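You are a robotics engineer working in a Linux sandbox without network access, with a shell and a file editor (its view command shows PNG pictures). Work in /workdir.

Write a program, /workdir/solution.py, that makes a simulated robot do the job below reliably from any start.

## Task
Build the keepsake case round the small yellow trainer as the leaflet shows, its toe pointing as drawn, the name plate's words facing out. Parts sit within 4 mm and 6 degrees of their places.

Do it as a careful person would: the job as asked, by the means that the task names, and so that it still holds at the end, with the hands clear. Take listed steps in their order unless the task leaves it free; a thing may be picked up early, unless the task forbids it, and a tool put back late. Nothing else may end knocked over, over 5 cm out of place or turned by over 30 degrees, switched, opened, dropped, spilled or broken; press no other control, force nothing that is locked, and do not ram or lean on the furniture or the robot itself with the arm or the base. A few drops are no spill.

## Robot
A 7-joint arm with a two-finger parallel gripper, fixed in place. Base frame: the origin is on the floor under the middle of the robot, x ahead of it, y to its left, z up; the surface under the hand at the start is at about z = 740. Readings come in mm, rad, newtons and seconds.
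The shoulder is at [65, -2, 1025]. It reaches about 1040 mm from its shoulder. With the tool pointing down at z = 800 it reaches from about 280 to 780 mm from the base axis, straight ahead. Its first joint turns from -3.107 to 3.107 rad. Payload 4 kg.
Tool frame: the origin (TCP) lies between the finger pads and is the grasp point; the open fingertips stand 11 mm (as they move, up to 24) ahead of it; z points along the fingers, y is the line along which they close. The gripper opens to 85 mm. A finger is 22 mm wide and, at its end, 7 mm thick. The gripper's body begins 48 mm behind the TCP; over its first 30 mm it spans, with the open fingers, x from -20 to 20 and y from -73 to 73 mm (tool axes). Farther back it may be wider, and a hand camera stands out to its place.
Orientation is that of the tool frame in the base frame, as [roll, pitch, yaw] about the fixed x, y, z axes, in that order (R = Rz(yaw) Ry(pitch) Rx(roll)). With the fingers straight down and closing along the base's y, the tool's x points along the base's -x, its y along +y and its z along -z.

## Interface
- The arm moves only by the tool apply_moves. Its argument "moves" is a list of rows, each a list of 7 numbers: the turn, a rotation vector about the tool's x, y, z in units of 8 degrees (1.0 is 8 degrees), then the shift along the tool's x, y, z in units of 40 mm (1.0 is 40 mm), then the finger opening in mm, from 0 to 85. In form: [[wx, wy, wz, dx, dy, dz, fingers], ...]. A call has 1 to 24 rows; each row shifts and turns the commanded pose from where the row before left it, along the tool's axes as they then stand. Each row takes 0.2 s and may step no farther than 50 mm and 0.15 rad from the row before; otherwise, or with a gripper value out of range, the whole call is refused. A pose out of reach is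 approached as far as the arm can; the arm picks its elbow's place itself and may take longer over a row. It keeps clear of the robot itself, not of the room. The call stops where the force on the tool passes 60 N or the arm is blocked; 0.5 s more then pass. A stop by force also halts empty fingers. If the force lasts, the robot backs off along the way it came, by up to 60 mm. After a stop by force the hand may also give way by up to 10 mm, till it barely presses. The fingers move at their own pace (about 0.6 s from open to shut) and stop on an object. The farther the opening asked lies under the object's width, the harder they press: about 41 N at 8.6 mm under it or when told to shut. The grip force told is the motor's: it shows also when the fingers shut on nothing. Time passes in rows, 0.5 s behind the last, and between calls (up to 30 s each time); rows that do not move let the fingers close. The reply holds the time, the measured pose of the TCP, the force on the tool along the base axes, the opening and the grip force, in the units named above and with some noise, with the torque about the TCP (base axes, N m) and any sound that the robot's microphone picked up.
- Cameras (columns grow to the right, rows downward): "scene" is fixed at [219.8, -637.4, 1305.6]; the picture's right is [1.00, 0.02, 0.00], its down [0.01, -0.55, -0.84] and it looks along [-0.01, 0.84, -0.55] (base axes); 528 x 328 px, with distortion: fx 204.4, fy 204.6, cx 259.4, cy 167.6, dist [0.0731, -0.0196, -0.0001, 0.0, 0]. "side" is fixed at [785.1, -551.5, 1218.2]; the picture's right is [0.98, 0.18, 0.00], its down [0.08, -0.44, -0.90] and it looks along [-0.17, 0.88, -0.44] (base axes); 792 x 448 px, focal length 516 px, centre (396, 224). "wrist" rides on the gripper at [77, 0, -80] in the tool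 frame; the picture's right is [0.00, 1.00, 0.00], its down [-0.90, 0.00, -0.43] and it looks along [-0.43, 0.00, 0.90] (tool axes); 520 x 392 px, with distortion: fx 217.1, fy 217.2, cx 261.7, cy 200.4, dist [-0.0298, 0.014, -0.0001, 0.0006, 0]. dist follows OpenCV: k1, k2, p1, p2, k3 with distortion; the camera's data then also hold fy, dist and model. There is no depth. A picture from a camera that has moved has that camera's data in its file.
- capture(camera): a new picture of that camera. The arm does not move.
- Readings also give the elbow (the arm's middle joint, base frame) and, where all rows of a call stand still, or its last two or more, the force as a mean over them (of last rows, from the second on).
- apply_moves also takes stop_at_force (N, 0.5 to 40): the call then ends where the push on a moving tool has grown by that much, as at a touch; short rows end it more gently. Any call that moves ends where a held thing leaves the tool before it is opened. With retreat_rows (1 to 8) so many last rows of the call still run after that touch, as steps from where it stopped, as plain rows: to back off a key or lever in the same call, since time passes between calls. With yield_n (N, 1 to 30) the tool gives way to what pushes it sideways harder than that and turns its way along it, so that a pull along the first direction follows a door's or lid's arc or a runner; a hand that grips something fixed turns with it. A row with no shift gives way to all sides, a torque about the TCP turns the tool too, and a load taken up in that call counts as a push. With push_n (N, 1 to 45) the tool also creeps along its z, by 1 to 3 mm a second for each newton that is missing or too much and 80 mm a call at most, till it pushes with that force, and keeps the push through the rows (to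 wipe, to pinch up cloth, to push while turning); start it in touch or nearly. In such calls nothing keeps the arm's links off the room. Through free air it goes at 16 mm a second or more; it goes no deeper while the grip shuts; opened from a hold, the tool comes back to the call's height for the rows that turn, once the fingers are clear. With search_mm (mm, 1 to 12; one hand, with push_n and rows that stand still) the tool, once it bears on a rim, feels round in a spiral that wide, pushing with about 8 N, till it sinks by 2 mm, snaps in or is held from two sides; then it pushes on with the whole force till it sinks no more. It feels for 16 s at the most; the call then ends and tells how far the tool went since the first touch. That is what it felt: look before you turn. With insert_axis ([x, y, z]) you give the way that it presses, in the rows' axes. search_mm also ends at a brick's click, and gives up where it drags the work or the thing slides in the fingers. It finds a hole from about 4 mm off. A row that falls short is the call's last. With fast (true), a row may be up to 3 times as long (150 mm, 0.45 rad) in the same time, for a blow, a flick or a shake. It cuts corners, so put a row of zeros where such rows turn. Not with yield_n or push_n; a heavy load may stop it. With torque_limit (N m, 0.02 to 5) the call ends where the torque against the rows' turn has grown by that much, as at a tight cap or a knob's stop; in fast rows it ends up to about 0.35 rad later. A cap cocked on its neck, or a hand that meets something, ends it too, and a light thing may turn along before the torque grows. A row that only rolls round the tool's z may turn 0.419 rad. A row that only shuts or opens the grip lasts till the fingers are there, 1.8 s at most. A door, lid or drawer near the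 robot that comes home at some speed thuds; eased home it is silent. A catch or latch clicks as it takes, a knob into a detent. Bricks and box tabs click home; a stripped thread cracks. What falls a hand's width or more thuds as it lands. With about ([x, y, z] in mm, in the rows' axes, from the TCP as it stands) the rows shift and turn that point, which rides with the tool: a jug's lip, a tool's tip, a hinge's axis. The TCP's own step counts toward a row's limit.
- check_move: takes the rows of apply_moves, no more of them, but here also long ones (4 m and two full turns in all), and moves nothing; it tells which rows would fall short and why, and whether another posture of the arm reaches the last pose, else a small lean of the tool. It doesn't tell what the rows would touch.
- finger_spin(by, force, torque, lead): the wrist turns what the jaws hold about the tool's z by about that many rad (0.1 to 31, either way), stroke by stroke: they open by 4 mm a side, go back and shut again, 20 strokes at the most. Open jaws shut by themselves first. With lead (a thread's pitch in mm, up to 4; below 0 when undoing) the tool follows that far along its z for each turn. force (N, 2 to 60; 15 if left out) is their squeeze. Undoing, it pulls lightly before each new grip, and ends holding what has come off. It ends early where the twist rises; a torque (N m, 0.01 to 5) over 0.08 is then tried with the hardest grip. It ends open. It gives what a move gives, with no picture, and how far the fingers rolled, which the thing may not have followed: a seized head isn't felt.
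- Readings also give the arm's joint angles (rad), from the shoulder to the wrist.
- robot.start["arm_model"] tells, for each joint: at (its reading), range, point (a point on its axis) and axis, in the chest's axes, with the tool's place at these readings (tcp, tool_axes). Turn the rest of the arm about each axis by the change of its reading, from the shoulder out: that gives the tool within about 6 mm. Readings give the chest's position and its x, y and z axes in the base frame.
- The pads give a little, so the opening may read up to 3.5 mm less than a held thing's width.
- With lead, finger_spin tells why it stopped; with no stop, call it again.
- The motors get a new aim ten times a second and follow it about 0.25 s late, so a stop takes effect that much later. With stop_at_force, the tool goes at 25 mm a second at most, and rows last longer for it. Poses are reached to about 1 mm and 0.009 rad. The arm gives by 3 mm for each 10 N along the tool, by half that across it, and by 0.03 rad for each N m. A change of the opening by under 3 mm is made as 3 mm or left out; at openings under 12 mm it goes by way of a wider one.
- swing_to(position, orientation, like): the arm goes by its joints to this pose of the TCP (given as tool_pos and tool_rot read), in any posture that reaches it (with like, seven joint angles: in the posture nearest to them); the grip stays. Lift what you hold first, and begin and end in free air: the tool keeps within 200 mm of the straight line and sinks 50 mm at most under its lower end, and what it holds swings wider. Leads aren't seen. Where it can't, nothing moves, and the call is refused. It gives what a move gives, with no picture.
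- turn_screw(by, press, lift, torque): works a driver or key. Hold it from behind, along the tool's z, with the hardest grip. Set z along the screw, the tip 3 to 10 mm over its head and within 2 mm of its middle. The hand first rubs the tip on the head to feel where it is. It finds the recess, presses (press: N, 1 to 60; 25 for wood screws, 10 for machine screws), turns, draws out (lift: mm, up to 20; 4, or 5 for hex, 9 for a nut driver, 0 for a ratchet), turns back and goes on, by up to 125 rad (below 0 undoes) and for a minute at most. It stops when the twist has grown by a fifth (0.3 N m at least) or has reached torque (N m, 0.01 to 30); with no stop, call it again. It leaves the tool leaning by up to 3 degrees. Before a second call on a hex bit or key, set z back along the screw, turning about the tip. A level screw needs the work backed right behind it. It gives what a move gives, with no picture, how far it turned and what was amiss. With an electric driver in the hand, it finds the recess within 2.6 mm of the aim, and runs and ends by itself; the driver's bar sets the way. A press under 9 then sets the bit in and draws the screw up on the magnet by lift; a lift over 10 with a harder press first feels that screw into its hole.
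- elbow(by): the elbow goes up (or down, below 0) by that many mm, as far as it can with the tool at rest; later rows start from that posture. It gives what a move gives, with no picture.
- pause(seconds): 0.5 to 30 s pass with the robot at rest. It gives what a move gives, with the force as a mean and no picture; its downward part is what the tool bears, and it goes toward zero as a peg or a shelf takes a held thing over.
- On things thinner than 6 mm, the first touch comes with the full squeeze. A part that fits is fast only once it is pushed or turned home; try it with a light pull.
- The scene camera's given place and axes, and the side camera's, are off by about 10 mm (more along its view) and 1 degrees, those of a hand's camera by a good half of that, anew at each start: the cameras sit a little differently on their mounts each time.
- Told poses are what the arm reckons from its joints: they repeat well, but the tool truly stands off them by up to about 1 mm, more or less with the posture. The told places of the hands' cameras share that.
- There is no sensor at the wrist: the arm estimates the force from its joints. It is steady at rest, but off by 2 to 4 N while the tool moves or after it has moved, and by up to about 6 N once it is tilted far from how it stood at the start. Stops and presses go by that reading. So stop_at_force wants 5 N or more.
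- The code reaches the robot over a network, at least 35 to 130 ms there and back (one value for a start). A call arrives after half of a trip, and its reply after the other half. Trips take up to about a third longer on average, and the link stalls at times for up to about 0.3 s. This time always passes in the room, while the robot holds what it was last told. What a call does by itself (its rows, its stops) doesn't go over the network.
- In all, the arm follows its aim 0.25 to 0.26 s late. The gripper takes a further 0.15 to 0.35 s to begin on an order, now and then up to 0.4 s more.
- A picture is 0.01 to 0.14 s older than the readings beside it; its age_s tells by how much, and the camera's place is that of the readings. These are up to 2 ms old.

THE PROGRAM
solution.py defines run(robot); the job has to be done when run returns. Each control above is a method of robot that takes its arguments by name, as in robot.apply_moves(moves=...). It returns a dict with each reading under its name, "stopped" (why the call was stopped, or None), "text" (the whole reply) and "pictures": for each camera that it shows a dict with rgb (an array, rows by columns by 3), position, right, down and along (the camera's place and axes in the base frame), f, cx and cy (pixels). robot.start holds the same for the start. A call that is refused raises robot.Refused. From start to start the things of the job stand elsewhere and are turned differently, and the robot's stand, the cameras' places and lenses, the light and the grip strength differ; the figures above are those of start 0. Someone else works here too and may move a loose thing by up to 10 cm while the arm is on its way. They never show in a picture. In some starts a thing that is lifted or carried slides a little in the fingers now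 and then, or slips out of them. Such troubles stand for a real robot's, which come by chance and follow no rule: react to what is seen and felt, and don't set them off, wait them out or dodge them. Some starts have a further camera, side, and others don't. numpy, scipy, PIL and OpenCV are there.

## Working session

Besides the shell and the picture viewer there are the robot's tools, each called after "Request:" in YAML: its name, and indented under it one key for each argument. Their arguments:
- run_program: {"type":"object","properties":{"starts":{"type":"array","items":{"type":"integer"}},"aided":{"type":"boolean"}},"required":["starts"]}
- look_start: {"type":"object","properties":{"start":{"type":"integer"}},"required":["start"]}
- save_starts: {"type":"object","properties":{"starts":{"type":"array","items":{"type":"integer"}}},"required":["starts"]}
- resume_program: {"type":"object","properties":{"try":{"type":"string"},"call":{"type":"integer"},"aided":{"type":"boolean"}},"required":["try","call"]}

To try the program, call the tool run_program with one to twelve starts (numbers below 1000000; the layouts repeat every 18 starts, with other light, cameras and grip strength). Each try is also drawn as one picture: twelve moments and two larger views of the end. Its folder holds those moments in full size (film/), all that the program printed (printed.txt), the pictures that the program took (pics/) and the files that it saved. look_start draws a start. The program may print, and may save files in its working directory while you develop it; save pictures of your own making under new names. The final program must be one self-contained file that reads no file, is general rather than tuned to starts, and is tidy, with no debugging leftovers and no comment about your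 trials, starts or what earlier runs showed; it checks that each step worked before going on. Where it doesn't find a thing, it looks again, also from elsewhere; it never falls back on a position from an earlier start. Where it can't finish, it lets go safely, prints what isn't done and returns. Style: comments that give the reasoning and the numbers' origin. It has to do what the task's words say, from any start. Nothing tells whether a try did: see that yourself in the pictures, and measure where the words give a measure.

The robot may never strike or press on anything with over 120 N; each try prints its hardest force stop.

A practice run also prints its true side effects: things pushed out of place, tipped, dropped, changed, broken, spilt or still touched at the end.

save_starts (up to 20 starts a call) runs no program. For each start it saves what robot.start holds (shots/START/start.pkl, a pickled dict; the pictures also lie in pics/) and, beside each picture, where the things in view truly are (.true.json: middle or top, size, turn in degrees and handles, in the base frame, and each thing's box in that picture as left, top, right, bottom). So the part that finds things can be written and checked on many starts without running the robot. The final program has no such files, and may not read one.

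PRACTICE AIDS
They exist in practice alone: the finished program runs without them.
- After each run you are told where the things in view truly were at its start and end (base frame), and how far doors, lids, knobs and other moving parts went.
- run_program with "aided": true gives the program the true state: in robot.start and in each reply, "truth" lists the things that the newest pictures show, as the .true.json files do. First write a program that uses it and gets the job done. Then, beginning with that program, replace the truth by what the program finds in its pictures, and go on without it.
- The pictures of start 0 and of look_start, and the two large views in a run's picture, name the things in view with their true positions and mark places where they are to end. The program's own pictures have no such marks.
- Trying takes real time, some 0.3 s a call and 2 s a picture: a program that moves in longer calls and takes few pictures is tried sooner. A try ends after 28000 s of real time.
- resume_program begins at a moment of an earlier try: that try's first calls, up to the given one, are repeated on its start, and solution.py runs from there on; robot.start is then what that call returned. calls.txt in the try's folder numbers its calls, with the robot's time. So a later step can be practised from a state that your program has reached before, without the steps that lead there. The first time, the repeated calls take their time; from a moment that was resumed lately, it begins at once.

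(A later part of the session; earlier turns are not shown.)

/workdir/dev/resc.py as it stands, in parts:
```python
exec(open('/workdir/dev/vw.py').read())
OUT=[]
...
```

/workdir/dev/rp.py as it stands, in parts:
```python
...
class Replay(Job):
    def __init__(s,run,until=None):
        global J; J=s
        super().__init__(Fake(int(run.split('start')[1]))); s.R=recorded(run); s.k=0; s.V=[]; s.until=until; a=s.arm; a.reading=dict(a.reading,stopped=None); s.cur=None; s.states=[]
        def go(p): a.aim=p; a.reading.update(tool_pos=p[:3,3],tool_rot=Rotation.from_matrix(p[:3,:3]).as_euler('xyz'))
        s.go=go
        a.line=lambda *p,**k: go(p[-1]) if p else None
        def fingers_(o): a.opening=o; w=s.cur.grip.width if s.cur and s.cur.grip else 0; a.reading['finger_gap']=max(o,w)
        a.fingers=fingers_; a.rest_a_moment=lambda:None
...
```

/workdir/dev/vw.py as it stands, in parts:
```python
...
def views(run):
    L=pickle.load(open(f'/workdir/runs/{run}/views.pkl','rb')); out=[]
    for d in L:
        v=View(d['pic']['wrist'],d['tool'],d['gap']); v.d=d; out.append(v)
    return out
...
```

```bash
cd /workdir && cat dev/vw.py dev/sheet.py dev/mont.py dev/lg.sh; for r in 022_start54 023_start58 035_start111; do echo == $r; grep -n -E "pane" runs/$r/log.txt | cut -c1-230 | head -50; done
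```

```text
exec(open('/workdir/dev/off.py').read())
import re
_t=open('/workdir/dev/tail.py').read()
exec(_t[_t.index('_NAMES'):_t.index('_LOG=')])
def views(run):
    L=pickle.load(open(f'/workdir/runs/{run}/views.pkl','rb')); out=[]
    for d in L:
        v=View(d['pic']['wrist'],d['tool'],d['gap']); v.d=d; out.append(v)
    return out
def lines(run):
    f=f'/workdir/runs/{run}/log.txt'
    if not os.path.exists(f): f=f'/workdir/runs/{run}/printed.txt'
    out=[]
    for l in open(f):
        m=re.match(r'\s*([\d.]+) v(\d+) ([^:]+): (.*)',l)
        if m: out.append((int(m[2]),m[3],m[4]))
    return out
def find(run,tag,name): return [k for k,t,r in lines(run) if t==tag and r.startswith(name)]
def terr(v,name,pose):
    L=[t for t in v.d['truth'] or [] if t['name']==_NAMES[name]]
    if not L: return np.full(5,np.nan)
    c=carry(pose,_CENTRE[name]); t=min(L,key=lambda t:np.linalg.norm(c-t['centre']))
    per=90 if 'post' in name or name in('rack','board') else 180
    return np.r_[(t['centre']-c)@pose[:3,:3],(t['yaw']-yaw_of(pose)+per/2)%per-per/2,t['tilt']]
SH={t.name:t.shape for g in kit() for t in g}
def others(v,name):
    h=v.d['held'] and v.d['held'][0]
    return sum((SH[n].solids.at(p) for n,p in v.d['things'].items() if n not in(name,h) and not SH[n].glass),Boxes())
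exec(open('/workdir/dev/rp.py').read())
def sheet(run,ks,out,cols=3,scale=1):
    R=recorded(run); ims=[]
    for k in ks:
        im=R[k][1]['rgb'][...,::-1].copy(); cv2.putText(im,'v%d c%d'%(k,R[k][0]),(5,385),0,0.6,(0,255,255),2); ims.append(im); print(k,R[k][0],R[k][2][:3,3].round(),round(180-tilt_of(R[k][2])),round(yaw_of(R[k][2])))
    mont(ims,out,cols=cols,scale=scale)
if sys.argv[1:]: sheet(sys.argv[1],[int(k) for k in sys.argv[2:]],'/tmp/m.png')
import cv2,numpy as np,sys
def mont(files,out,cols=2,scale=1.8,crop=None,gain=1.0,rot=False):
    ims=[]
    for f in files:
        im=cv2.imread(f) if isinstance(f,str) else f
        if crop: im=im[crop[1]:crop[3],crop[0]:crop[2]]
        if rot: im=im[::-1,::-1]
        im=cv2.convertScaleAbs(cv2.resize(im,None,fx=scale,fy=scale,interpolation=cv2.INTER_CUBIC),alpha=gain)
        if isinstance(f,str): cv2.putText(im,f.split('/')[-1],(5,15),0,0.5,(0,255,255),1)
        ims.append(im)
    H=max(i.shape[0] for i in ims);W=max(i.shape[1] for i in ims)
    ims=[cv2.copyMakeBorder(i,0,H-i.shape[0],0,W-i.shape[1],0) for i in ims]
    while len(ims)%cols: ims.append(ims[0]*0)
    cv2.imwrite(out,np.vstack([np.hstack(ims[i:i+cols]) for i in range(0,len(ims),cols)]))
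#!/bin/bash
# lg.sh run pattern [n]
grep -E "$2" /workdir/runs/$1/log.txt | sed -e 's/±\[[^]]*\]//g' -e 's/  */ /g' -e 's/TRUE-EST/E/g' -e 's/\[ /[/g' | cut -c1-${4:-210} | head -${3:-60}
== 022_start54
83: 385.2 v36 twins: left pane [0.57]
84: 385.2 v36 located: left pane {sup 0.57/0.57 n110 d [-0.1 -0.2  0.1 -0.1  0.  -0.1] ±[0.2 0.2 0.3 0.1 0.  0.1] TRUE-EST[0.1 -0.5 -0.1 yaw 0.1 tilt 2]}
85: 385.2 v36 plan: left pane 7.2 23 2 [  8.51   0.   -13.76 173.87   0.    46.59]
86: 396.0 v37 before the grip: left pane {sup 0.60/0.60 n214 d [-0.2 -0.3 -0.3 -0.   0.   0. ] ±[0.2 0.1 0.2 0.1 0.  0.1] TRUE-EST[0.3 -0.2 0.2 yaw 0.0 tilt 2]} {sup 0.79/0.76 n99 d [-0.  -0.4  0.1 -0.   0.  -0.2] ±[0.2 0.2 0.3 0.
87: 402.7 v38 gripped: left pane 3.2 [-0.39  0.    0.52 -0.   -0.02 -0.  ] {sup 0.60/0.60 n47 d [ 0.1 -0.1 -0.1  0.1  0.6  0. ] ±[1.1 0.1 2.  0.2 0.3 0.1] TRUE-EST[-0.0 0.1 0.3 yaw 0.2 tilt 0]} believed TRUE-EST[0.2 0.2 0.2 yaw 0.
88: 404.8 v38 plan: left pane 7.1 1 2 [  8.51   0.   -13.76 173.87   0.    46.59]
89: 417.2 v39 hover: left pane believed TRUE-EST[1.6 0.4 -3.4 yaw -0.0 tilt 4]
92: 424.1 v39 felt: left pane [0 0] 100.4 [-1.4 -0.6 -1.5]
94: 430.9 v39 felt: left pane [ 0 -6] 102.9 [-0.6 -0.8 -2.2]
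96: 437.5 v39 felt: left pane [0 0] 100.7 [-2.3 -2.4  0. ]
98: 444.0 v39 felt: left pane [1.3 0. ] 100.5 [-0.2  0.6 -1.2]
100: 450.4 v39 felt: left pane [0.65 1.13] 100.8 [-2.  -0.3 -0.6]
102: 457.0 v39 felt: left pane [-0.65  1.13] 100.4 [-2.3 -1.1 -0.2]
104: 463.5 v39 felt: left pane [-1.3  0. ] 100.5 [-0.5 -0.4 -0.7]
106: 469.9 v39 felt: left pane [-0.65 -1.13] 100.4 [-1.9 -0.3  1. ]
108: 476.3 v39 felt: left pane [ 0.65 -1.13] 100.7 [ 0.2 -0.2 -0.6]
110: 482.7 v39 felt: left pane [2.6 0. ] 101.2 [-2.1  0.1  2.2]
112: 489.1 v39 felt: left pane [2.1  1.53] 102.2 [-0.8 -0.4  1.3]
114: 495.6 v39 felt: left pane [0.8  2.47] 101.7 [-1.5 -0.6  0.5]
116: 502.1 v39 felt: left pane [-0.8   2.47] 101.4 [-2.1 -1.9 -0.4]
118: 508.6 v39 felt: left pane [-2.1   1.53] 101.1 [-1.5 -0.1 -0.5]
120: 515.1 v39 felt: left pane [-2.6  0. ] 100.1 [-1.1 -1.1  1.2]
122: 521.8 v39 felt: left pane [-2.1  -1.53] 100.1 [-1.1  2.5  0.6]
124: 528.5 v39 felt: left pane [-0.8  -2.47] 100.2 [-2.5 -0.9  0.6]
126: 535.2 v39 felt: left pane [ 0.8  -2.47] 100.4 [-0.4  0.2  0.3]
128: 542.0 v39 felt: left pane [ 2.1  -1.53] 100.7 [-1.4 -1.1  2.7]
129:Trouble with the left pane: the left pane does not go in.
130: 542.0 v39 plan: left pane 7.1 1 2 [  8.51   0.   -13.76 173.87   0.    46.59]
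131: 547.2 v40 hover: left pane believed TRUE-EST[3.2 0.2 -5.1 yaw -0.2 tilt 10]
134: 553.9 v40 felt: left pane [0 0] 99.5 [-0.1 -1.2  3.1]
136: 560.7 v40 felt: left pane [ 0 -6] 101.1 [ 0.  -1.4  0.4]
138: 567.6 v40 felt: left pane [0 0] 99.9 [-0.9 -0.8  0.4]
140: 574.3 v40 felt: left pane [1.3 0. ] 99.9 [-3.   1.4  1.4]
142: 580.7 v40 felt: left pane [0.65 1.13] 99.6 [-1.3 -1.1  0.3]
144: 587.2 v40 felt: left pane [-0.65  1.13] 99.4 [-1.9 -1.6  1.3]
146: 593.7 v40 felt: left pane [-1.3  0. ] 99.1 [-2.9 -0.1  1. ]
148: 600.2 v40 felt: left pane [-0.65 -1.13] 99.4 [-3.9 -0.9 -0.9]
150: 606.8 v40 felt: left pane [ 0.65 -1.13] 99.6 [-0.9 -1.2  0.6]
152: 613.3 v40 felt: left pane [2.6 0. ] 99.8 [-0.6 -0.9  2.3]
154: 619.7 v40 felt: left pane [2.1  1.53] 100.4 [-1.3  0.8  0.7]
156: 626.1 v40 felt: left pane [0.8  2.47] 99.9 [-2.2 -0.7 -0.2]
158: 632.6 v40 felt: left pane [-0.8   2.47] 100.3 [-1.  -0.8  0.2]
160: 639.1 v40 felt: left pane [-2.1   1.53] 98.8 [-2.   1.1  1.2]
162: 645.6 v40 felt: left pane [-2.6  0. ] 98.8 [0.3 0.3 1.2]
164: 652.0 v40 felt: left pane [-2.1  -1.53] 99.0 [-1.1  0.1  0.1]
166: 658.6 v40 felt: left pane [-0.8  -2.47] 100.4 [-1.4 -0.3  2.4]
168: 665.4 v40 felt: left pane [ 0.8  -2.47] 100.9 [-0.6  0.5 -0.1]
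170: 672.0 v40 felt: left pane [ 2.1  -1.53] 99.6 [-2.3  0.  -1.1]
171:Trouble with the left pane: the left pane does not go in.
172: 672.0 v40 plan: left pane 4.9 1 1 [  8.51   0.   -13.76 173.87   0.    46.59]
== 023_start58
106: 404.5 v35 twins: left pane [0.69]
107: 404.5 v35 located: left pane {sup 0.69/0.69 n110 d [ 0.  -0.1 -0.1 -0.   0.   0. ] ±[0.2 0.2 0.3 0.1 0.  0.1] TRUE-EST[-0.8 0.3 0.2 yaw -0.1 tilt 2]}
108: 404.5 v35 plan: left pane 1.5 26 2 [  0.     0.   -12.02 180.     0.     0.  ]
109: 414.5 v36 before the grip: left pane {sup 0.71/0.71 n261 d [-0.1 -0.2  0.1 -0.1  0.   0.1] ±[0.1 0.1 0.2 0.1 0.  0.1] TRUE-EST[-0.7 0.4 0.2 yaw -0.2 tilt 2]} {sup 0.75/0.75 n151 d [-0.3 -0.1  0.  -0.1  0.   0.1] ±[0.2 0.1 0.3
110: 420.8 v37 gripped: left pane 2.7 {sup 0.68/0.63 n109 d [ 0.5  0.2 -4.4 -0.  -0.3 -0.2] ±[0.7 0.1 1.7 0.1 0.5 0.1] TRUE-EST[-0.9 0.0 -4.3 yaw -0.6 tilt 0]} believed TRUE-EST[-0.5 -0.2 0.1 yaw -0.4 tilt 0]
111: 423.1 v37 plan: left pane 1.5 1 2 [  0.     0.   -12.02 180.     0.     0.  ]
112: 433.4 v38 hover: left pane believed TRUE-EST[-0.0 0.7 0.4 yaw -0.2 tilt 0]
114: 444.9 v38 felt: left pane [0 0] 0.1 [-3.2 -1.5  7.2]
115:   TRUTH NEW short pane [423.0, 324.0, 810.0] 110.0 0 was [423.0, 323.0, 931.0] 110.0
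118: 456.9 v40 twins: right pane [0.61]
119: 456.9 v40 located: right pane {sup 0.61/0.61 n105 d [ 0.   0.  -0.1  0.   0.  -0. ] ±[0.2 0.2 0.3 0.1 0.  0.1] TRUE-EST[0.1 0.4 0.2 yaw -0.1 tilt 2]}
120: 456.9 v40 plan: right pane 7.1 16 2 [  8.51   0.   -13.76 173.87   0.    46.59]
121: 466.1 v41 before the grip: right pane {sup 0.66/0.66 n209 d [-0.3 -0.7 -0.5 -0.3  0.   0. ] ±[0.2 0.1 0.2 0.1 0.  0.1] TRUE-EST[0.4 0.8 0.7 yaw -0.1 tilt 2]} {sup 0.71/0.71 n105 d [ 0.1 -0.2  0.   0.   0.  -0.1] ±[0.3 0.1 0.3
122: 472.6 v42 gripped: right pane 2.7 {sup 0.62/0.62 n39 d [-2.1  0.1 -0.7 -0.1  1.2  0.3] ±[1.4 0.1 2.1 0.2 2.5 0.1] TRUE-EST[2.2 0.3 1.3 yaw 0.1 tilt 0]} believed TRUE-EST[0.5 0.3 0.6 yaw -0.2 tilt 0]
123: 474.6 v42 plan: right pane 7.1 1 2 [  8.51   0.   -13.76 173.87   0.    46.59]
124: 488.9 v43 hover: right pane believed TRUE-EST[1.8 0.2 -1.8 yaw -0.4 tilt 4]
127: 495.6 v43 felt: right pane [0 0] 99.8 [-1.8  0.2  2.4]
129: 502.5 v43 felt: right pane [ 0 -6] 99.9 [-1.8 -2.3  2.2]
131: 509.4 v43 felt: right pane [0 0] 98.4 [-0.2  1.1  2.7]
133: 515.8 v43 felt: right pane [0.  1.5] 98.5 [-1.5 -0.7  2.9]
135: 522.2 v43 felt: right pane [-0.  -1.5] 98.3 [-2.4  0.4  4.6]
137: 529.7 v43 felt: right pane [1.3  0.75] 96.7 [-1.5  0.   2.5]
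139: 537.0 v43 felt: right pane [-1.3  -0.75] 94.8 [-0.3 -0.3  0.9]
141: 543.5 v43 felt: right pane [-1.3   0.75] 94.3 [-1.1 -0.3  2. ]
143: 550.3 v43 felt: right pane [ 1.3  -0.75] 95.1 [-2.9 -1.8  4.5]
144:Trouble with the right pane: the right pane does not go in.
145: 550.3 v43 plan: right pane 7.0 1 1 [  8.51   0.   -13.76 173.87   0.    46.59]
146: 550.3 v43 rest: right pane [504.85 548.37 848.4    0.     0.    42.08] [0. 0. 1.]
148: 569.4 v43 felt: right pane [0 0] 32.1 [-2.9 -1.4  4.6]
150: 578.5 v43 felt: right pane [ 0 -6] 29.7 [-1.5 -0.4  2.2]
152: 584.1 v43 felt: right pane [0 0] 16.8 [-2.7  1.8  3.3]
153: 591.4 v43 felt: right pane [0.  1.5] -0.7 [-1.   1.1  8.2]
154:   TRUTH NEW short pane [520.0, 560.0, 799.0] 42.0 4 was [634.0, 404.0, 928.0] 110.0
156: 601.6 v44 twins: right pane [0.41]
157: 601.6 v44 twins: right pane [0.33]
158: 601.6 v44 twins: right pane [0.37]
159: 601.6 v44 twins: right pane [0.35]
160: 601.6 v44 twins: right pane [0.6]
161: 601.6 v44 located: right pane {sup 0.60/0.60 n109 d [-0.   0.1 -0.   0.1  0.   0. ] ±[0.2 0.2 0.3 0.1 0.  0.2] TRUE-EST[0.5 0.9 0.1 yaw -0.2 tilt 4]}
162: 601.6 v44 plan: right pane 7.0 13 2 [  8.51   0.   -13.76 173.87   0.    46.59]
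163: 611.0 v45 before the grip: right pane {sup 0.70/0.70 n212 d [-0.2  0.5  0.2  0.2  0.  -0.1] ±[0.1 0.1 0.2 0.1 0.  0.1] TRUE-EST[0.6 0.6 -0.0 yaw -0.1 tilt 4]} {sup 0.79/0.79 n104 d [-0.2  0.3 -0.   0.1  0.   0. ] ±[0.2 0.1 0.
164: 617.6 v46 gripped: right pane 2.7 {sup 0.76/0.74 n37 d [-1.   0.1 -0.6 -0.   1.5  0.1] ±[1.1 0.1 2.2 0.1 2.1 0.2] TRUE-EST[1.0 0.4 0.2 yaw -0.2 tilt 0]} believed TRUE-EST[0.5 0.3 -0.1 yaw -0.3 tilt 0]
165: 619.7 v46 plan: right pane 7.0 1 2 [  8.51   0.   -13.76 173.87   0.    46.59]
166: 633.5 v47 hover: right pane believed TRUE-EST[0.9 -0.2 -0.2 yaw 0.1 tilt 0]
168: 644.9 v47 felt: right pane [0 0] 0.1 [-1.8 -2.6  9.2]
169:   TRUTH NEW short pane [636.0, 402.0, 810.0] 111.0 0 was [635.0, 402.0, 930.0] 110.0
172: 656.5 v49 twins: long pane [0.79]
173: 656.5 v49 located: long pane {sup 0.79/0.79 n108 d [-0.1 -0.1 -0.1 -0.   0.  -0. ] ±[0.3 0.2 0.3 0.1 0.  0. ] TRUE-EST[-0.4 0.3 0.3 yaw -0.0 tilt 2]}
174: 656.5 v49 plan: long pane 1.1 23 2 [  0.     0.   -12.02 180.     0.     0.  ]
175: 666.5 v50 before the grip: long pane {sup 0.74/0.74 n234 d [-0.4 -0.3 -0.4 -0.1  0.   0. ] ±[0.1 0.1 0.2 0.1 0.  0. ] TRUE-EST[-0.0 0.5 0.6 yaw -0.1 tilt 2]} {sup 0.73/0.73 n126 d [-0.1 -0.1  0.1 -0.   0.   0. ] ±[0.2 0.1 0.3
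== 035_start111
89: 357.9 v33 twins: left pane [0.78]
90: 357.9 v33 located: left pane {sup 0.78/0.78 n108 d [-0. -0. -0. -0.  0. -0.] ±[0.1 0.2 0.3 0.1 0.  0.1] TRUE-EST[-0.0 0.4 0.1 yaw -0.3 tilt 2]}
91: 357.9 v33 plan: left pane 5.5 28 2 [ -4.44   0.   -12.8  177.27   0.    31.26]
92: 368.2 v34 before the grip: left pane {sup 0.85/0.85 n212 d [ 0.1  0.3 -0.2  0.   0.   0.1] ±[0.1 0.1 0.2 0.1 0.  0.1] TRUE-EST[-0.1 0.2 0.3 yaw -0.3 tilt 2]} {sup 0.92/0.92 n104 d [ 0.  -0.7 -0.  -0.5  0.  -0. ] ±[0.2 0.2 0.3 
93: 374.9 v35 gripped: left pane 3.2 {sup 0.87/0.87 n47 d [ 0.3  0.4  0.1 -0.3  0.9 -0.4] ±[0.7 0.1 2.1 0.1 0.2 0.1] TRUE-EST[-0.6 0.3 0.3 yaw -0.6 tilt 0]} believed TRUE-EST[0.1 -0.3 0.3 yaw -0.3 tilt 0]
94: 377.0 v35 plan: left pane 5.4 1 2 [ -4.44   0.   -12.8  177.27   0.    31.26]
95: 387.8 v36 hover: left pane believed TRUE-EST[-0.2 -0.4 -0.1 yaw -0.2 tilt 0]
97: 399.2 v36 felt: left pane [0 0] -0.3 [-1.6 -0.1  4.3]
98:   TRUTH NEW short pane [646.0, 421.0, 810.0] -25.0 0 was [644.0, 420.0, 930.0] -25.0
101: 410.5 v38 twins: right pane [0.79]
102: 410.5 v38 located: right pane {sup 0.79/0.76 n108 d [ 0.1 -0.1  0.1 -0.   0.   0.1] ±[0.1 0.2 0.3 0.1 0.  0.1] TRUE-EST[0.3 -0.0 -0.2 yaw -0.6 tilt 2]}
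103: 410.5 v38 plan: right pane 1.0 15 2 [  0.     0.   -12.02 180.     0.     0.  ]
104: 420.4 v39 before the grip: right pane {sup 0.85/0.83 n259 d [ 0.1 -0.1 -0.2 -0.1  0.  -0. ] ±[0.1 0.1 0.2 0.1 0.  0.1] TRUE-EST[0.2 -0.1 -0.1 yaw -0.6 tilt 2]} {sup 0.93/0.92 n151 d [ 0.4 -0.1  0.1 -0.1  0.  -0.2] ±[0.2 0.1 0
105: 426.6 v40 gripped: right pane 2.9 {sup 0.79/0.79 n99 d [ 1.9  0.5 -0.  -0.3  1.5 -0.1] ±[0.7 0.1 1.8 0.1 0.4 0.1] TRUE-EST[-2.7 1.0 -0.1 yaw 0.1 tilt 0]} believed TRUE-EST[-0.1 0.3 -0.1 yaw 0.2 tilt 0]
106: 428.6 v40 plan: right pane 1.0 1 2 [  0.     0.   -12.02 180.     0.     0.  ]
107: 437.4 v41 hover: right pane believed TRUE-EST[5.9 -0.1 -11.9 yaw -0.1 tilt 0]
110: 441.4 v41 felt: right pane [0 0] 113.3 [-1.8 -0.2  1.1]
112: 446.5 v41 felt: right pane [ 0 -6] 113.4 [-0.1 -0.6  0.5]
114: 451.6 v41 felt: right pane [0 0] 102.1 [-0.7 -0.5  1.2]
116: 456.0 v41 felt: right pane [0.  1.5] 101.8 [ 0.3 -0.7  2. ]
118: 460.8 v41 felt: right pane [-0.  -1.5] 101.7 [-0.3 -1.5  2.3]
120: 465.7 v41 felt: right pane [1.3  0.75] 101.8 [-0.8 -1.9  1.7]
122: 470.8 v41 felt: right pane [-1.3  -0.75] 101.9 [-0.7 -0.2  0.5]
124: 475.6 v41 felt: right pane [-1.3   0.75] 101.7 [ 0.8 -0.6  1.6]
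126: 480.4 v41 felt: right pane [ 1.3  -0.75] 101.7 [-1.  -0.8  0.7]
127:Trouble with the right pane: the right pane does not go in.
128: 480.4 v41 plan: right pane 2.6 1 1 [  0.     0.   -12.02 180.     0.     0.  ]
129: 480.4 v41 rest: right pane [510.6  496.81 849.11   0.     0.    58.57] [0. 0. 1.] 4 tilt 0.1 0.0
131: 506.3 v42 felt: right pane [0 0] 0.4 [-0.3  0.6  6.3]
132:   TRUTH NEW short pane [511.0, 504.0, 799.0] 58.0 4 was [368.0, 507.0, 952.0] -32.0
134: 517.6 v43 twins: right pane [0.69]
135: 517.6 v43 twins: right pane [0.29]
136: 517.6 v43 twins: right pane [0.69]
137: 517.6 v43 twins: right pane [0.28]
138: 517.6 v43 twins: right pane [0.36]
139: 517.6 v43 located: right pane {sup 0.69/0.65 n109 d [ 0.  -0.3  0.1 -0.2  0.   0. ] ±[0.1 0.2 0.3 0.1 0.  0.2] TRUE-EST[0.4 0.3 -0.2 yaw -0.3 tilt 4]}
140: 517.6 v43 plan: right pane 1.0 15 2 [  0.     0.   -12.02 180.     0.     0.  ]
141: 527.8 v44 before the grip: right pane {sup 0.75/0.75 n259 d [0.2 0.2 0.  0.1 0.  0.1] ±[0.1 0.1 0.2 0.1 0.  0.1] TRUE-EST[0.2 0.2 -0.2 yaw -0.4 tilt 4]} {sup 0.83/0.83 n151 d [ 0.4 -0.1 -0.  -0.   0.  -0.1] ±[0.2 0.1 0.3 0.1 
142: 534.2 v45 gripped: right pane 2.9 {sup 0.75/0.75 n100 d [ 0.5  0.3  1.  -0.1  0.4 -0.1] ±[0.8 0.1 1.8 0.1 0.9 0.1] TRUE-EST[-0.7 0.4 0.7 yaw -0.7 tilt 0]} believed TRUE-EST[0.1 0.1 -0.3 yaw -0.6 tilt 0]
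143: 536.2 v45 plan: right pane 1.0 1 2 [  0.     0.   -12.02 180.     0.     0.  ]
144: 545.0 v46 hover: right pane believed TRUE-EST[0.6 -0.1 -6.2 yaw -0.0 tilt 0]
147: 556.0 v46 felt: right pane [0 0] 6.2 [-1.2 -1.5  1.4]
148:   TRUTH NEW short pane [550.0, 215.0, 810.0] -25.0 0 was [550.0, 215.0, 924.0] -25.0
151: 566.6 v48 twins: long pane [0.76]
152: 566.6 v48 located: long pane {sup 0.76/0.76 n106 d [ 0.  -0.   0.1  0.   0.   0. ] ±[0.2 0.2 0.2 0.1 0.  0.1] TRUE-EST[0.0 0.5 -0.3 yaw -0.3 tilt 2]}
153: 566.6 v48 plan: long pane 1.1 18 2 [  0.     0.   -12.02 180.     0.     0.  ]
154: 576.3 v49 before the grip: long pane {sup 0.74/0.74 n234 d [-0.1 -0.2 -0.1 -0.2  0.   0. ] ±[0.1 0.1 0.2 0.1 0.  0. ] TRUE-EST[0.1 0.5 -0.2 yaw -0.3 tilt 2]} {sup 0.69/0.69 n127 d [-0.  -0.4  0.1 -0.3  0.  -0.1] ±[0.2 0.1 0.3
155: 582.5 v50 gripped: long pane 2.9 {sup 0.88/0.82 n59 d [-0.1  0.5 -0.2 -0.2 -0.8 -0.2] ±[1.9 0.1 1.9 0.1 1.3 0.1] TRUE-EST[0.8 0.4 -0.4 yaw -0.4 tilt 0]} believed TRUE-EST[0.3 -0.2 -0.2 yaw -0.2 tilt 0]
156: 584.5 v50 plan: long pane 1.1 1 2 [  0.     0.   -12.02 180.     0.     0.  ]
157: 591.8 v51 hover: long pane believed TRUE-EST[0.7 -0.3 -0.7 yaw 0.2 tilt 0]
```

```bash
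cd /workdir && cat dev/off.py; cat > /tmp/a1.py <<'E'
exec(open('/workdir/dev/vw.py').read())
ims=[]
for run,ks in (('035_start111',(40,41,45,46,50,51)),('023_start58',(42,43))):
    V=views(run)
    for k in ks:
        im=V[k].rgb[:330,222:302,::-1].copy(); im=cv2.resize(im,None,fx=3,fy=3,interpolation=cv2.INTER_CUBIC); cv2.putText(im,'%s v%d'%(run[:3],k),(5,20),0,0.6,(0,255,255),2); ims.append(im)
cv2.imwrite('/tmp/m.png',np.hstack(ims))
E
python3 /tmp/a1.py
```

```text
import sys,pickle,glob,os,numpy as np,cv2,time
sys.path.insert(0,'/workdir'); sys.path.insert(0,'/workdir/dev')
np.set_printoptions(precision=2,suppress=True,linewidth=200)
exec(''.join(open(f).read() for f in sorted(glob.glob('/workdir/src/[a-z]_*.py'))))
from mont import mont
def pose_of(r):
    p=shift(*r['tool_pos']); p[:3,:3]=Rotation.from_euler('xyz',r['tool_rot']).as_matrix(); return p
def load(run):
    log=pickle.load(open(f'/workdir/runs/{run}/log.pkl','rb')); V={}; truth={}
    for k,r in log.items():
        if 'wrist' not in r['pictures']: continue
        V[k]=View(r['pictures']['wrist'],pose_of(r['last']),r['last']['finger_gap']); V[k].truth=r.get('truth')
    return V
import json
def truth(s):
    T={}
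    for f in glob.glob(f'/workdir/shots/{s}/**/*.true.json',recursive=True):
        d=json.load(open(f)); d=d if isinstance(d,list) else d.get('things',d)
        for t in d:
            L=T.setdefault(t['name'],[])
            if not any(u['centre']==t['centre'] for u in L): L.append(t)
    out={}
    P=lambda t,z: shift(t['centre'][0],t['centre'][1],z)@turn(z=t['yaw'])
    out['base']=P(T['oak case base'][0],760)@shift(y=10.6)
    out['wall']=P(T['case back wall'][0],867); out['rack']=out['wall']@shift(0,-70,-118)
    out['plate']=P(T['name plate'][0],779); out['board']=out['plate']@shift(75,128,-30)
    out['shoe']=P(T['small yellow trainer'][0],749); out['lid']=P(T['oak case lid'][0],T['oak case lid'][0]['centre'][2]+18)
    out['posts']=[P(t,867) for t in T['grooved post']]; out['shorts']=[P(t,849) for t in T['short pane']]; out['long']=P(T['long pane'][0],849)
    if 'leaflet' in T: out['leaflet']=P(T['leaflet'][0],740)
    return out
def draw(fit,scale=3,pad=25,only=None):
    ims=[]
    for i,tr in enumerate(fit.traces(1.5)):
        if only is not None and i not in only or len(tr.points)<3: continue
        off,there=tr.nearest(fit.LEAST); lo=np.maximum(tr.pixels.min(0)-pad,0).astype(int); hi=(tr.pixels.max(0)+pad).astype(int)
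        im=cv2.convertScaleAbs(cv2.resize(tr.view.rgb[lo[1]:hi[1],lo[0]:hi[0],::-1],None,fx=scale,fy=scale,interpolation=cv2.INTER_CUBIC),alpha=1.25)
        for p,o,t in zip(tr.pixels,off,there):
            q=((p-lo+.5)*scale-.5).round().astype(int); cv2.circle(im,tuple(int(x) for x in q),1,(0,255,0) if t and abs(o)<.8 else (0,0,255),-1)
        ims.append(im)
    return ims
def calib(V,T,keys=('cal','survey'),M=None,oth=Boxes()):
    vs=[v for k,v in V.items() if k.startswith(keys)]; M=M0 if M is None else M
    f=Fit(BASE.edges[:4],BASE.solids,T,oth,vs,M,T,(10,10,0,0,0,3),reaches=(24,16,10,6,3),mount_spread=(6,6,6,.7,.7,.7))
    f=Fit(BASE.edges,BASE.solids,f.pose,oth,vs,f.mount,f.pose,(10,10,0,0,0,3),mount_spread=(6,6,6,.7,.7,.7))
    return f,vs
_s=pickle.load(open('/workdir/shots/1/start.pkl','rb')); M0=told_mount(_s['pictures']['wrist'],pose_of(_s))Traceback (most recent call last):
  File "/tmp/a1.py", line 4, in <module>
    V=views(run)
  File "<string>", line 6, in views
FileNotFoundError: [Errno 2] No such file or directory: '/workdir/runs/023_start58/views.pkl'
```

View /tmp/m.png

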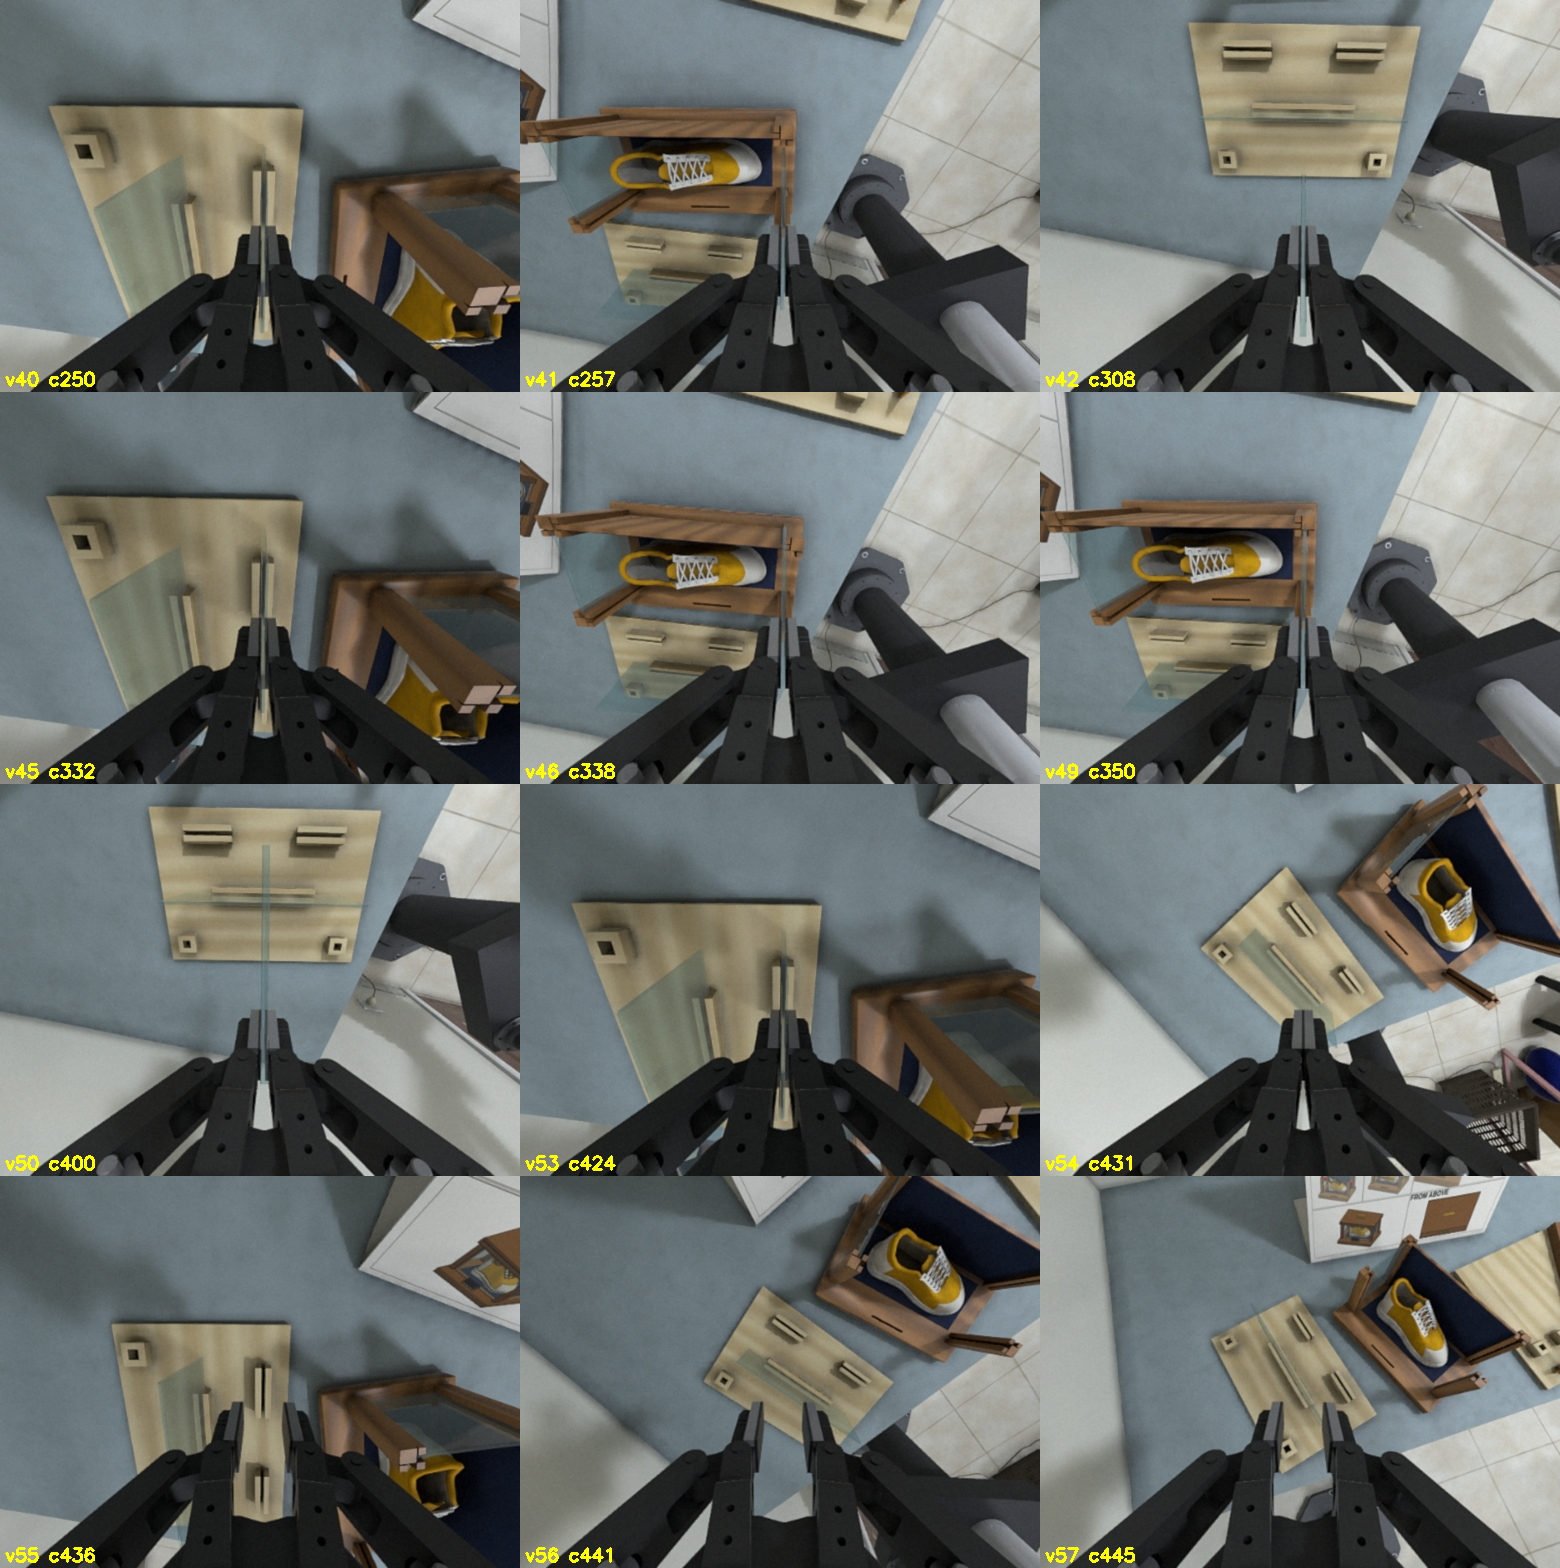

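```bash
cd /workdir && ls runs/*/views.pkl | tr '\n' ' '; cat > /tmp/a1.py <<'E'
exec(open('/workdir/dev/vw.py').read())
ims=[]
for run,ks in (('035_start111',(35,36,40,41,45,46,50,51)),):
    V=views(run)
    for k in ks:
        im=V[k].rgb[:360,232:292,::-1].copy(); im=cv2.resize(im,None,fx=3,fy=3,interpolation=cv2.INTER_CUBIC); cv2.putText(im,'%s v%d'%(run[:3],k),(5,20),0,0.6,(0,255,255),2); ims.append(im)
cv2.imwrite('/tmp/m.png',np.hstack(ims))
E
python3 /tmp/a1.py
```

```text
runs/012_start1/views.pkl runs/013_start0/views.pkl runs/013_start10/views.pkl runs/013_start12/views.pkl runs/013_start2/views.pkl runs/013_start3/views.pkl runs/013_start4/views.pkl runs/013_start5/views.pkl runs/013_start6/views.pkl runs/013_start7/views.pkl runs/013_start8/views.pkl runs/013_start9/views.pkl runs/014_start18/views.pkl runs/014_start20/views.pkl runs/014_start22/views.pkl runs/014_start26/views.pkl runs/014_start35/views.pkl runs/015_start20/views.pkl runs/015_start21/views.pkl runs/015_start22/views.pkl runs/015_start25/views.pkl runs/015_start26/views.pkl runs/015_start28/views.pkl runs/015_start31/views.pkl runs/015_start32/views.pkl runs/015_start33/views.pkl runs/015_start34/views.pkl runs/015_start35/views.pkl runs/016_start36/views.pkl runs/016_start37/views.pkl runs/016_start38/views.pkl runs/016_start39/views.pkl runs/016_start40/views.pkl runs/016_start41/views.pkl runs/016_start42/views.pkl runs/016_start43/views.pkl runs/016_start44/views.pkl runs/016_start45/views.pkl runs/016_start46/views.pkl runs/016_start47/views.pkl runs/017_start1/views.pkl runs/017_start12/views.pkl runs/017_start18/views.pkl runs/017_start22/views.pkl runs/017_start5/views.pkl runs/017_start9/views.pkl runs/018_start1/views.pkl runs/018_start10/views.pkl runs/018_start11/views.pkl runs/018_start13/views.pkl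 runs/018_start20/views.pkl runs/018_start22/views.pkl runs/018_start5/views.pkl runs/018_start6/views.pkl runs/019_start11/views.pkl runs/022_start49/views.pkl runs/022_start51/views.pkl runs/022_start52/views.pkl runs/022_start53/views.pkl runs/022_start54/views.pkl runs/022_start55/views.pkl runs/022_start56/views.pkl runs/022_start57/views.pkl runs/022_start58/views.pkl runs/022_start59/views.pkl runs/023_start50/views.pkl runs/023_start54/views.pkl runs/023_start55/views.pkl runs/023_start60/views.pkl runs/023_start61/views.pkl runs/023_start63/views.pkl runs/023_start64/views.pkl runs/023_start65/views.pkl runs/023_start66/views.pkl runs/023_start67/views.pkl runs/024_start68/views.pkl runs/024_start69/views.pkl runs/024_start70/views.pkl runs/024_start71/views.pkl runs/024_start72/views.pkl runs/024_start73/views.pkl runs/024_start74/views.pkl runs/024_start75/views.pkl runs/024_start76/views.pkl runs/024_start77/views.pkl runs/024_start78/views.pkl runs/024_start79/views.pkl runs/025_start1/views.pkl runs/025_start10/views.pkl runs/025_start12/views.pkl runs/025_start13/views.pkl runs/025_start20/views.pkl runs/025_start25/views.pkl runs/025_start5/views.pkl runs/025_start9/views.pkl runs/026_start12/views.pkl runs/027_start1/views.pkl runs/027_start11/views.pkl runs/027_start13/views.pkl runs/027_start22/views.pkl runs/027_start26/views.pkl runs/027_start3/views.pkl runs/027_start5/views.pkl runs/027_start9/views.pkl runs/029_start91/views.pkl runs/031_start91/views.pkl runs/032_start5/views.pkl runs/033_start5/views.pkl runs/034_start100/views.pkl runs/034_start101/views.pkl runs/034_start102/views.pkl runs/034_start103/views.pkl runs/034_start104/views.pkl runs/034_start105/views.pkl runs/034_start106/views.pkl runs/034_start107/views.pkl runs/034_start108/views.pkl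 runs/034_start109/views.pkl runs/034_start110/views.pkl runs/034_start111/views.pkl runs/035_start105/views.pkl runs/035_start111/views.pkl runs/036_start111/views.pkl runs/037_start111/views.pkl 
```

View /tmp/m.png

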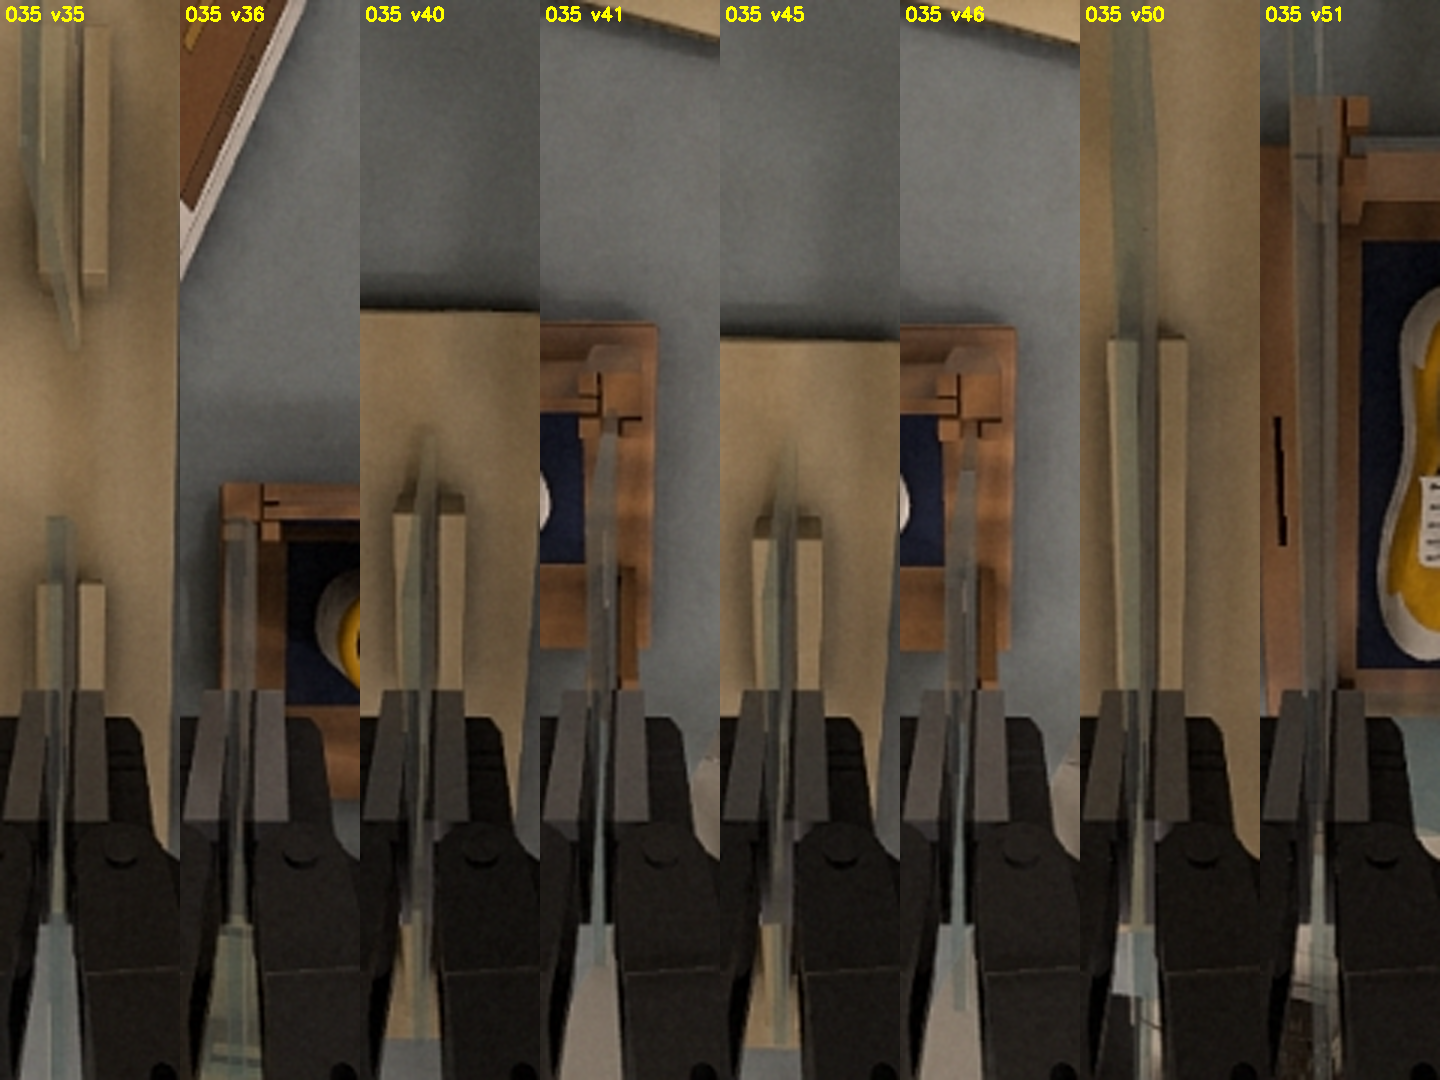

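```bash
cd /workdir && for d in runs/013_* runs/014_* runs/015_* runs/016_* runs/022_* runs/023_* runs/024_* runs/028_* runs/034_*; do f=$d/log.txt; [ -f $f ] || f=$d/printed.txt; grep -E -B3 "left the tool|left t" $f | grep -E "gripped|left the tool|hover" | sed -e 's/{.*//' -e 's/stopped=//' -e 's/; the comm.*sound/ sound/' | cut -c1-150 | tr '\n' '|' | sed "s#^#$(basename $d): #" | awk 'length>20'; done | cut -c1-420; grep -h "slipped:" runs/034_*/log.txt runs/028*/log.txt 2>/dev/null | sed 's/  */ /g'
```

```text
013_start10:  149.0 v15 gripped: left post [ 0.38  0.    0.05 -0.    0.    0.  ] |   [apply_moves] 151.9 stopped in row 4: the held thing left the tool sound=None F=[-0.6, -1.3, 0.1] gap=3.8|
014_start22:  249.8 v23 gripped: right post 18.0 [-0.08 -0.    0.13 -0.    0.08 -0.  ] |   [apply_moves] 253.5 stopped in row 8: the held thing left the tool sound=None F=[0.2, -1.8, 1.0] gap=2.5|
014_start31:  411.3 v42 gripped: right pane 2.7 [ 0.28  0.   -0.16  0.    0.2   0.  ] |   [swing_to] 418.5 the held thing left the tool sound=None F=[0.2, -1.0, 0.7] gap=0.0|
014_start34:  484.5 v46 gripped: name plate 60.1 [-0.2   0.    0.06  0.   -0.11  0.  ] |   [apply_moves] 486.1 stopped in row 5: the held thing left the tool sound=None F=[0.6, -0.6, -0.9] gap=45.6|
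015_start2:  529.2 v46 gripped: name plate 59.8 [-0.31  0.   -0.36  0.   -0.11  0.  ] |   [swing_to] 535.9 the held thing left the tool sound=None F=[0.3, -2.6, 0.2] gap=45.2|
015_start21:  163.4 v15 gripped: left post 18.0 [-0.05  0.    0.03 -0.    0.2  -0.  ] |   [apply_moves] 166.8 stopped in row 8: the held thing left the tool sound=None F=[1.1, 0.1, -0.4] gap=3.9| 464.8 v44 gripped: long pane 2.7 [-0.04  0.    0.22  0.    0.   -0.  ] |   [apply_moves] 469.1 stopped in row 12: the held thing left the tool sound=None F=[0.5, -0.2, 0.6] gap=0.0|
015_start31:  368.1 v37 gripped: left pane 2.7 [-0.09  0.   -0.21  0.    0.06  0.  ] |   [apply_moves] 371.4 stopped in row 6: the held thing left the tool sound=None F=[-1.4, -1.2, 0.1] gap=0.0|
016_start36:  242.7 v20 gripped: right post 17.9 [-0.38 -0.    0.34 -0.   -0.11 -0.  ] |   [apply_moves] 246.6 stopped in row 5: the held thing left the tool sound=None F=[-1.8, 0.9, -1.8] gap=2.3|
016_start38:  103.2 v10 gripped: back wall 4.0 [-0.01  0.    0.1   0.   -0.    0.  ] |   [apply_moves] 106.1 stopped in row 4: the held thing left the tool sound=None F=[-0.3, -1.8, -0.3] gap=0.0|
016_start43:  102.3 v10 gripped: back wall 4.1 [ 0.12  0.    0.75 -0.   -0.11  0.  ] |   [swing_to] 113.3 the held thing left the tool sound=None F=[1.5, -0.2, -0.4] gap=0.0|
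016_start45:  101.3 v10 gripped: back wall 4.1 [-0.27 -0.   -0.02 -0.   -0.   -0.  ] |   [swing_to] 112.4 the held thing left the tool sound=None F=[0.6, 0.5, -0.3] gap=0.0|
016_start46:  213.7 v20 gripped: right post 18.0 [-0.1  -0.   -0.53 -0.   -0.11 -0.  ] |   [apply_moves] 224.0 stopped in row 5: the held thing left the tool sound=None F=[-0.5, -2.6, 0.8] gap=2.0|
022_start48:  105.6 v10 gripped: back wall 4.0 [ 0.09 -0.    0.78 -0.    0.06  0.  ] |   [swing_to] 113.0 the held thing left the tool sound=None F=[-0.3, 0.1, -0.3] gap=0.0|
023_start58:  821.4 v62 gripped: lid 14.1 |   [swing_to] 829.3 the held thing left the tool sound=None F=[-4.0, 1.8, 1.6] gap=0.0|
023_start60:  340.6 v31 gripped: left pane 2.9 |   [swing_to] 347.5 the held thing left the tool sound=None F=[3.4, -1.1, -0.9] gap=0.0|
023_start62:  464.0 v44 gripped: long pane 2.6 |   [apply_moves] 467.2 stopped in row 4: the held thing left the tool sound=None F=[0.3, 0.5, -1.2] gap=0.0| 569.8 v53 gripped: name plate 60.1 |   [apply_moves] 572.4 stopped in row 1: the held thing left the tool sound=None F=[0.6, 0.6, -1.2] gap=45.5|
024_start75:  189.1 v18 gripped: left post 18.0 |   [swing_to] 197.3 the held thing left the tool sound=None F=[0.2, 0.0, 1.7] gap=4.0| 870.5 v70 gripped: name plate 60.0 |   [apply_moves] 874.0 stopped in row 5: the held thing left the tool sound=None F=[-0.6, -0.7, 1.3] gap=45.2|
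024_start76:  476.6 v45 gripped: long pane 2.9 |   [swing_to] 482.9 the held thing left the tool sound=None F=[3.6, -5.8, 1.2] gap=0.0|
034_start102:  157.2 v15 gripped: left post 17.9 |   [swing_to] 166.3 the held thing left the tool sound=None F=[-0.9, 0.5, -0.3] gap=3.8|
034_start105:  162.2 v15 gripped: left post 18.0 |   [apply_moves] 166.8 stopped in row 10: the held thing left the tool sound=None F=[0.8, 1.2, -0.5] gap=4.0| 730.8 v62 gripped: lid 14.0 |   [apply_moves] 732.9 stopped in row 7: the held thing left the tool sound=None F=[2.0, -1.0, -0.8] gap=0.0|
034_start106:  160.6 v15 gripped: left post 18.1 |   [swing_to] 170.5 the held thing left the tool sound=None F=[1.0, -1.5, 0.4] gap=4.0| 742.5 v60 gripped: long pane 2.7 |   [apply_moves] 746.0 stopped in row 5: the held thing left the tool sound=None F=[-0.7, -0.5, 2.0] gap=0.0|
034_start109:  101.4 v10 gripped: back wall 3.8 |   [apply_moves] 104.8 stopped in row 5: the held thing left the tool sound=None F=[-1.3, 2.0, 1.7] gap=0.0|
034_start111:   99.8 v10 gripped: back wall 4.0 |   [apply_moves] 103.3 stopped in row 5: the held thing left the tool sound=None F=[-0.1, -0.3, 0.0] gap=0.0| 301.4 v27 gripped: left post 17.9 |   [swing_to] 312.6 the held thing left the tool sound=None F=[-0.7, 0.6, 0.1] gap=4.0|
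 166.3 v15 slipped: left post [ 472.3 187.72 1018.18 -0.03 -0.2 36.9 ] [594.49 128.19 867.98 0. 0. -50.6 ]
 166.8 v15 slipped: left post [ 481.68 155.4 1007.76 0.09 -0.04 -44.9 ] [481.49 155.41 868.06 0. 0. -44.7 ]
 732.9 v62 slipped: lid [689.9 58.78 813.57 -0.25 -0.24 59.7 ] [689.65 57.78 785.27 -0.4 -0.19 59.45]
 170.5 v15 slipped: left post [ 508.11 358.54 1016.88 -0.03 -0.16 -100.13] [634.52 83.29 867.98 0. 0. -45.59]
 746.0 v60 slipped: long pane [362.32 472.22 930.25 -0.03 -0.15 54.49] [362.26 472.41 849.05 0. 0. 54.42]
 104.8 v10 slipped: back wall [228.77 447.7 951.32 -0.04 -0.15 48.41] [229.1 447.62 867.92 0. 0. 48.49]
 103.3 v10 slipped: back wall [354.19 510.9 953.68 0.25 0. 58.21] [354.52 510.85 867.88 0. 0. 58.26]
 312.6 v27 slipped: left post [ 592.11 425.45 1018.16 -0.07 0.04 -113.44] [687.06 67.18 867.47 0. 0. -34.82]
```

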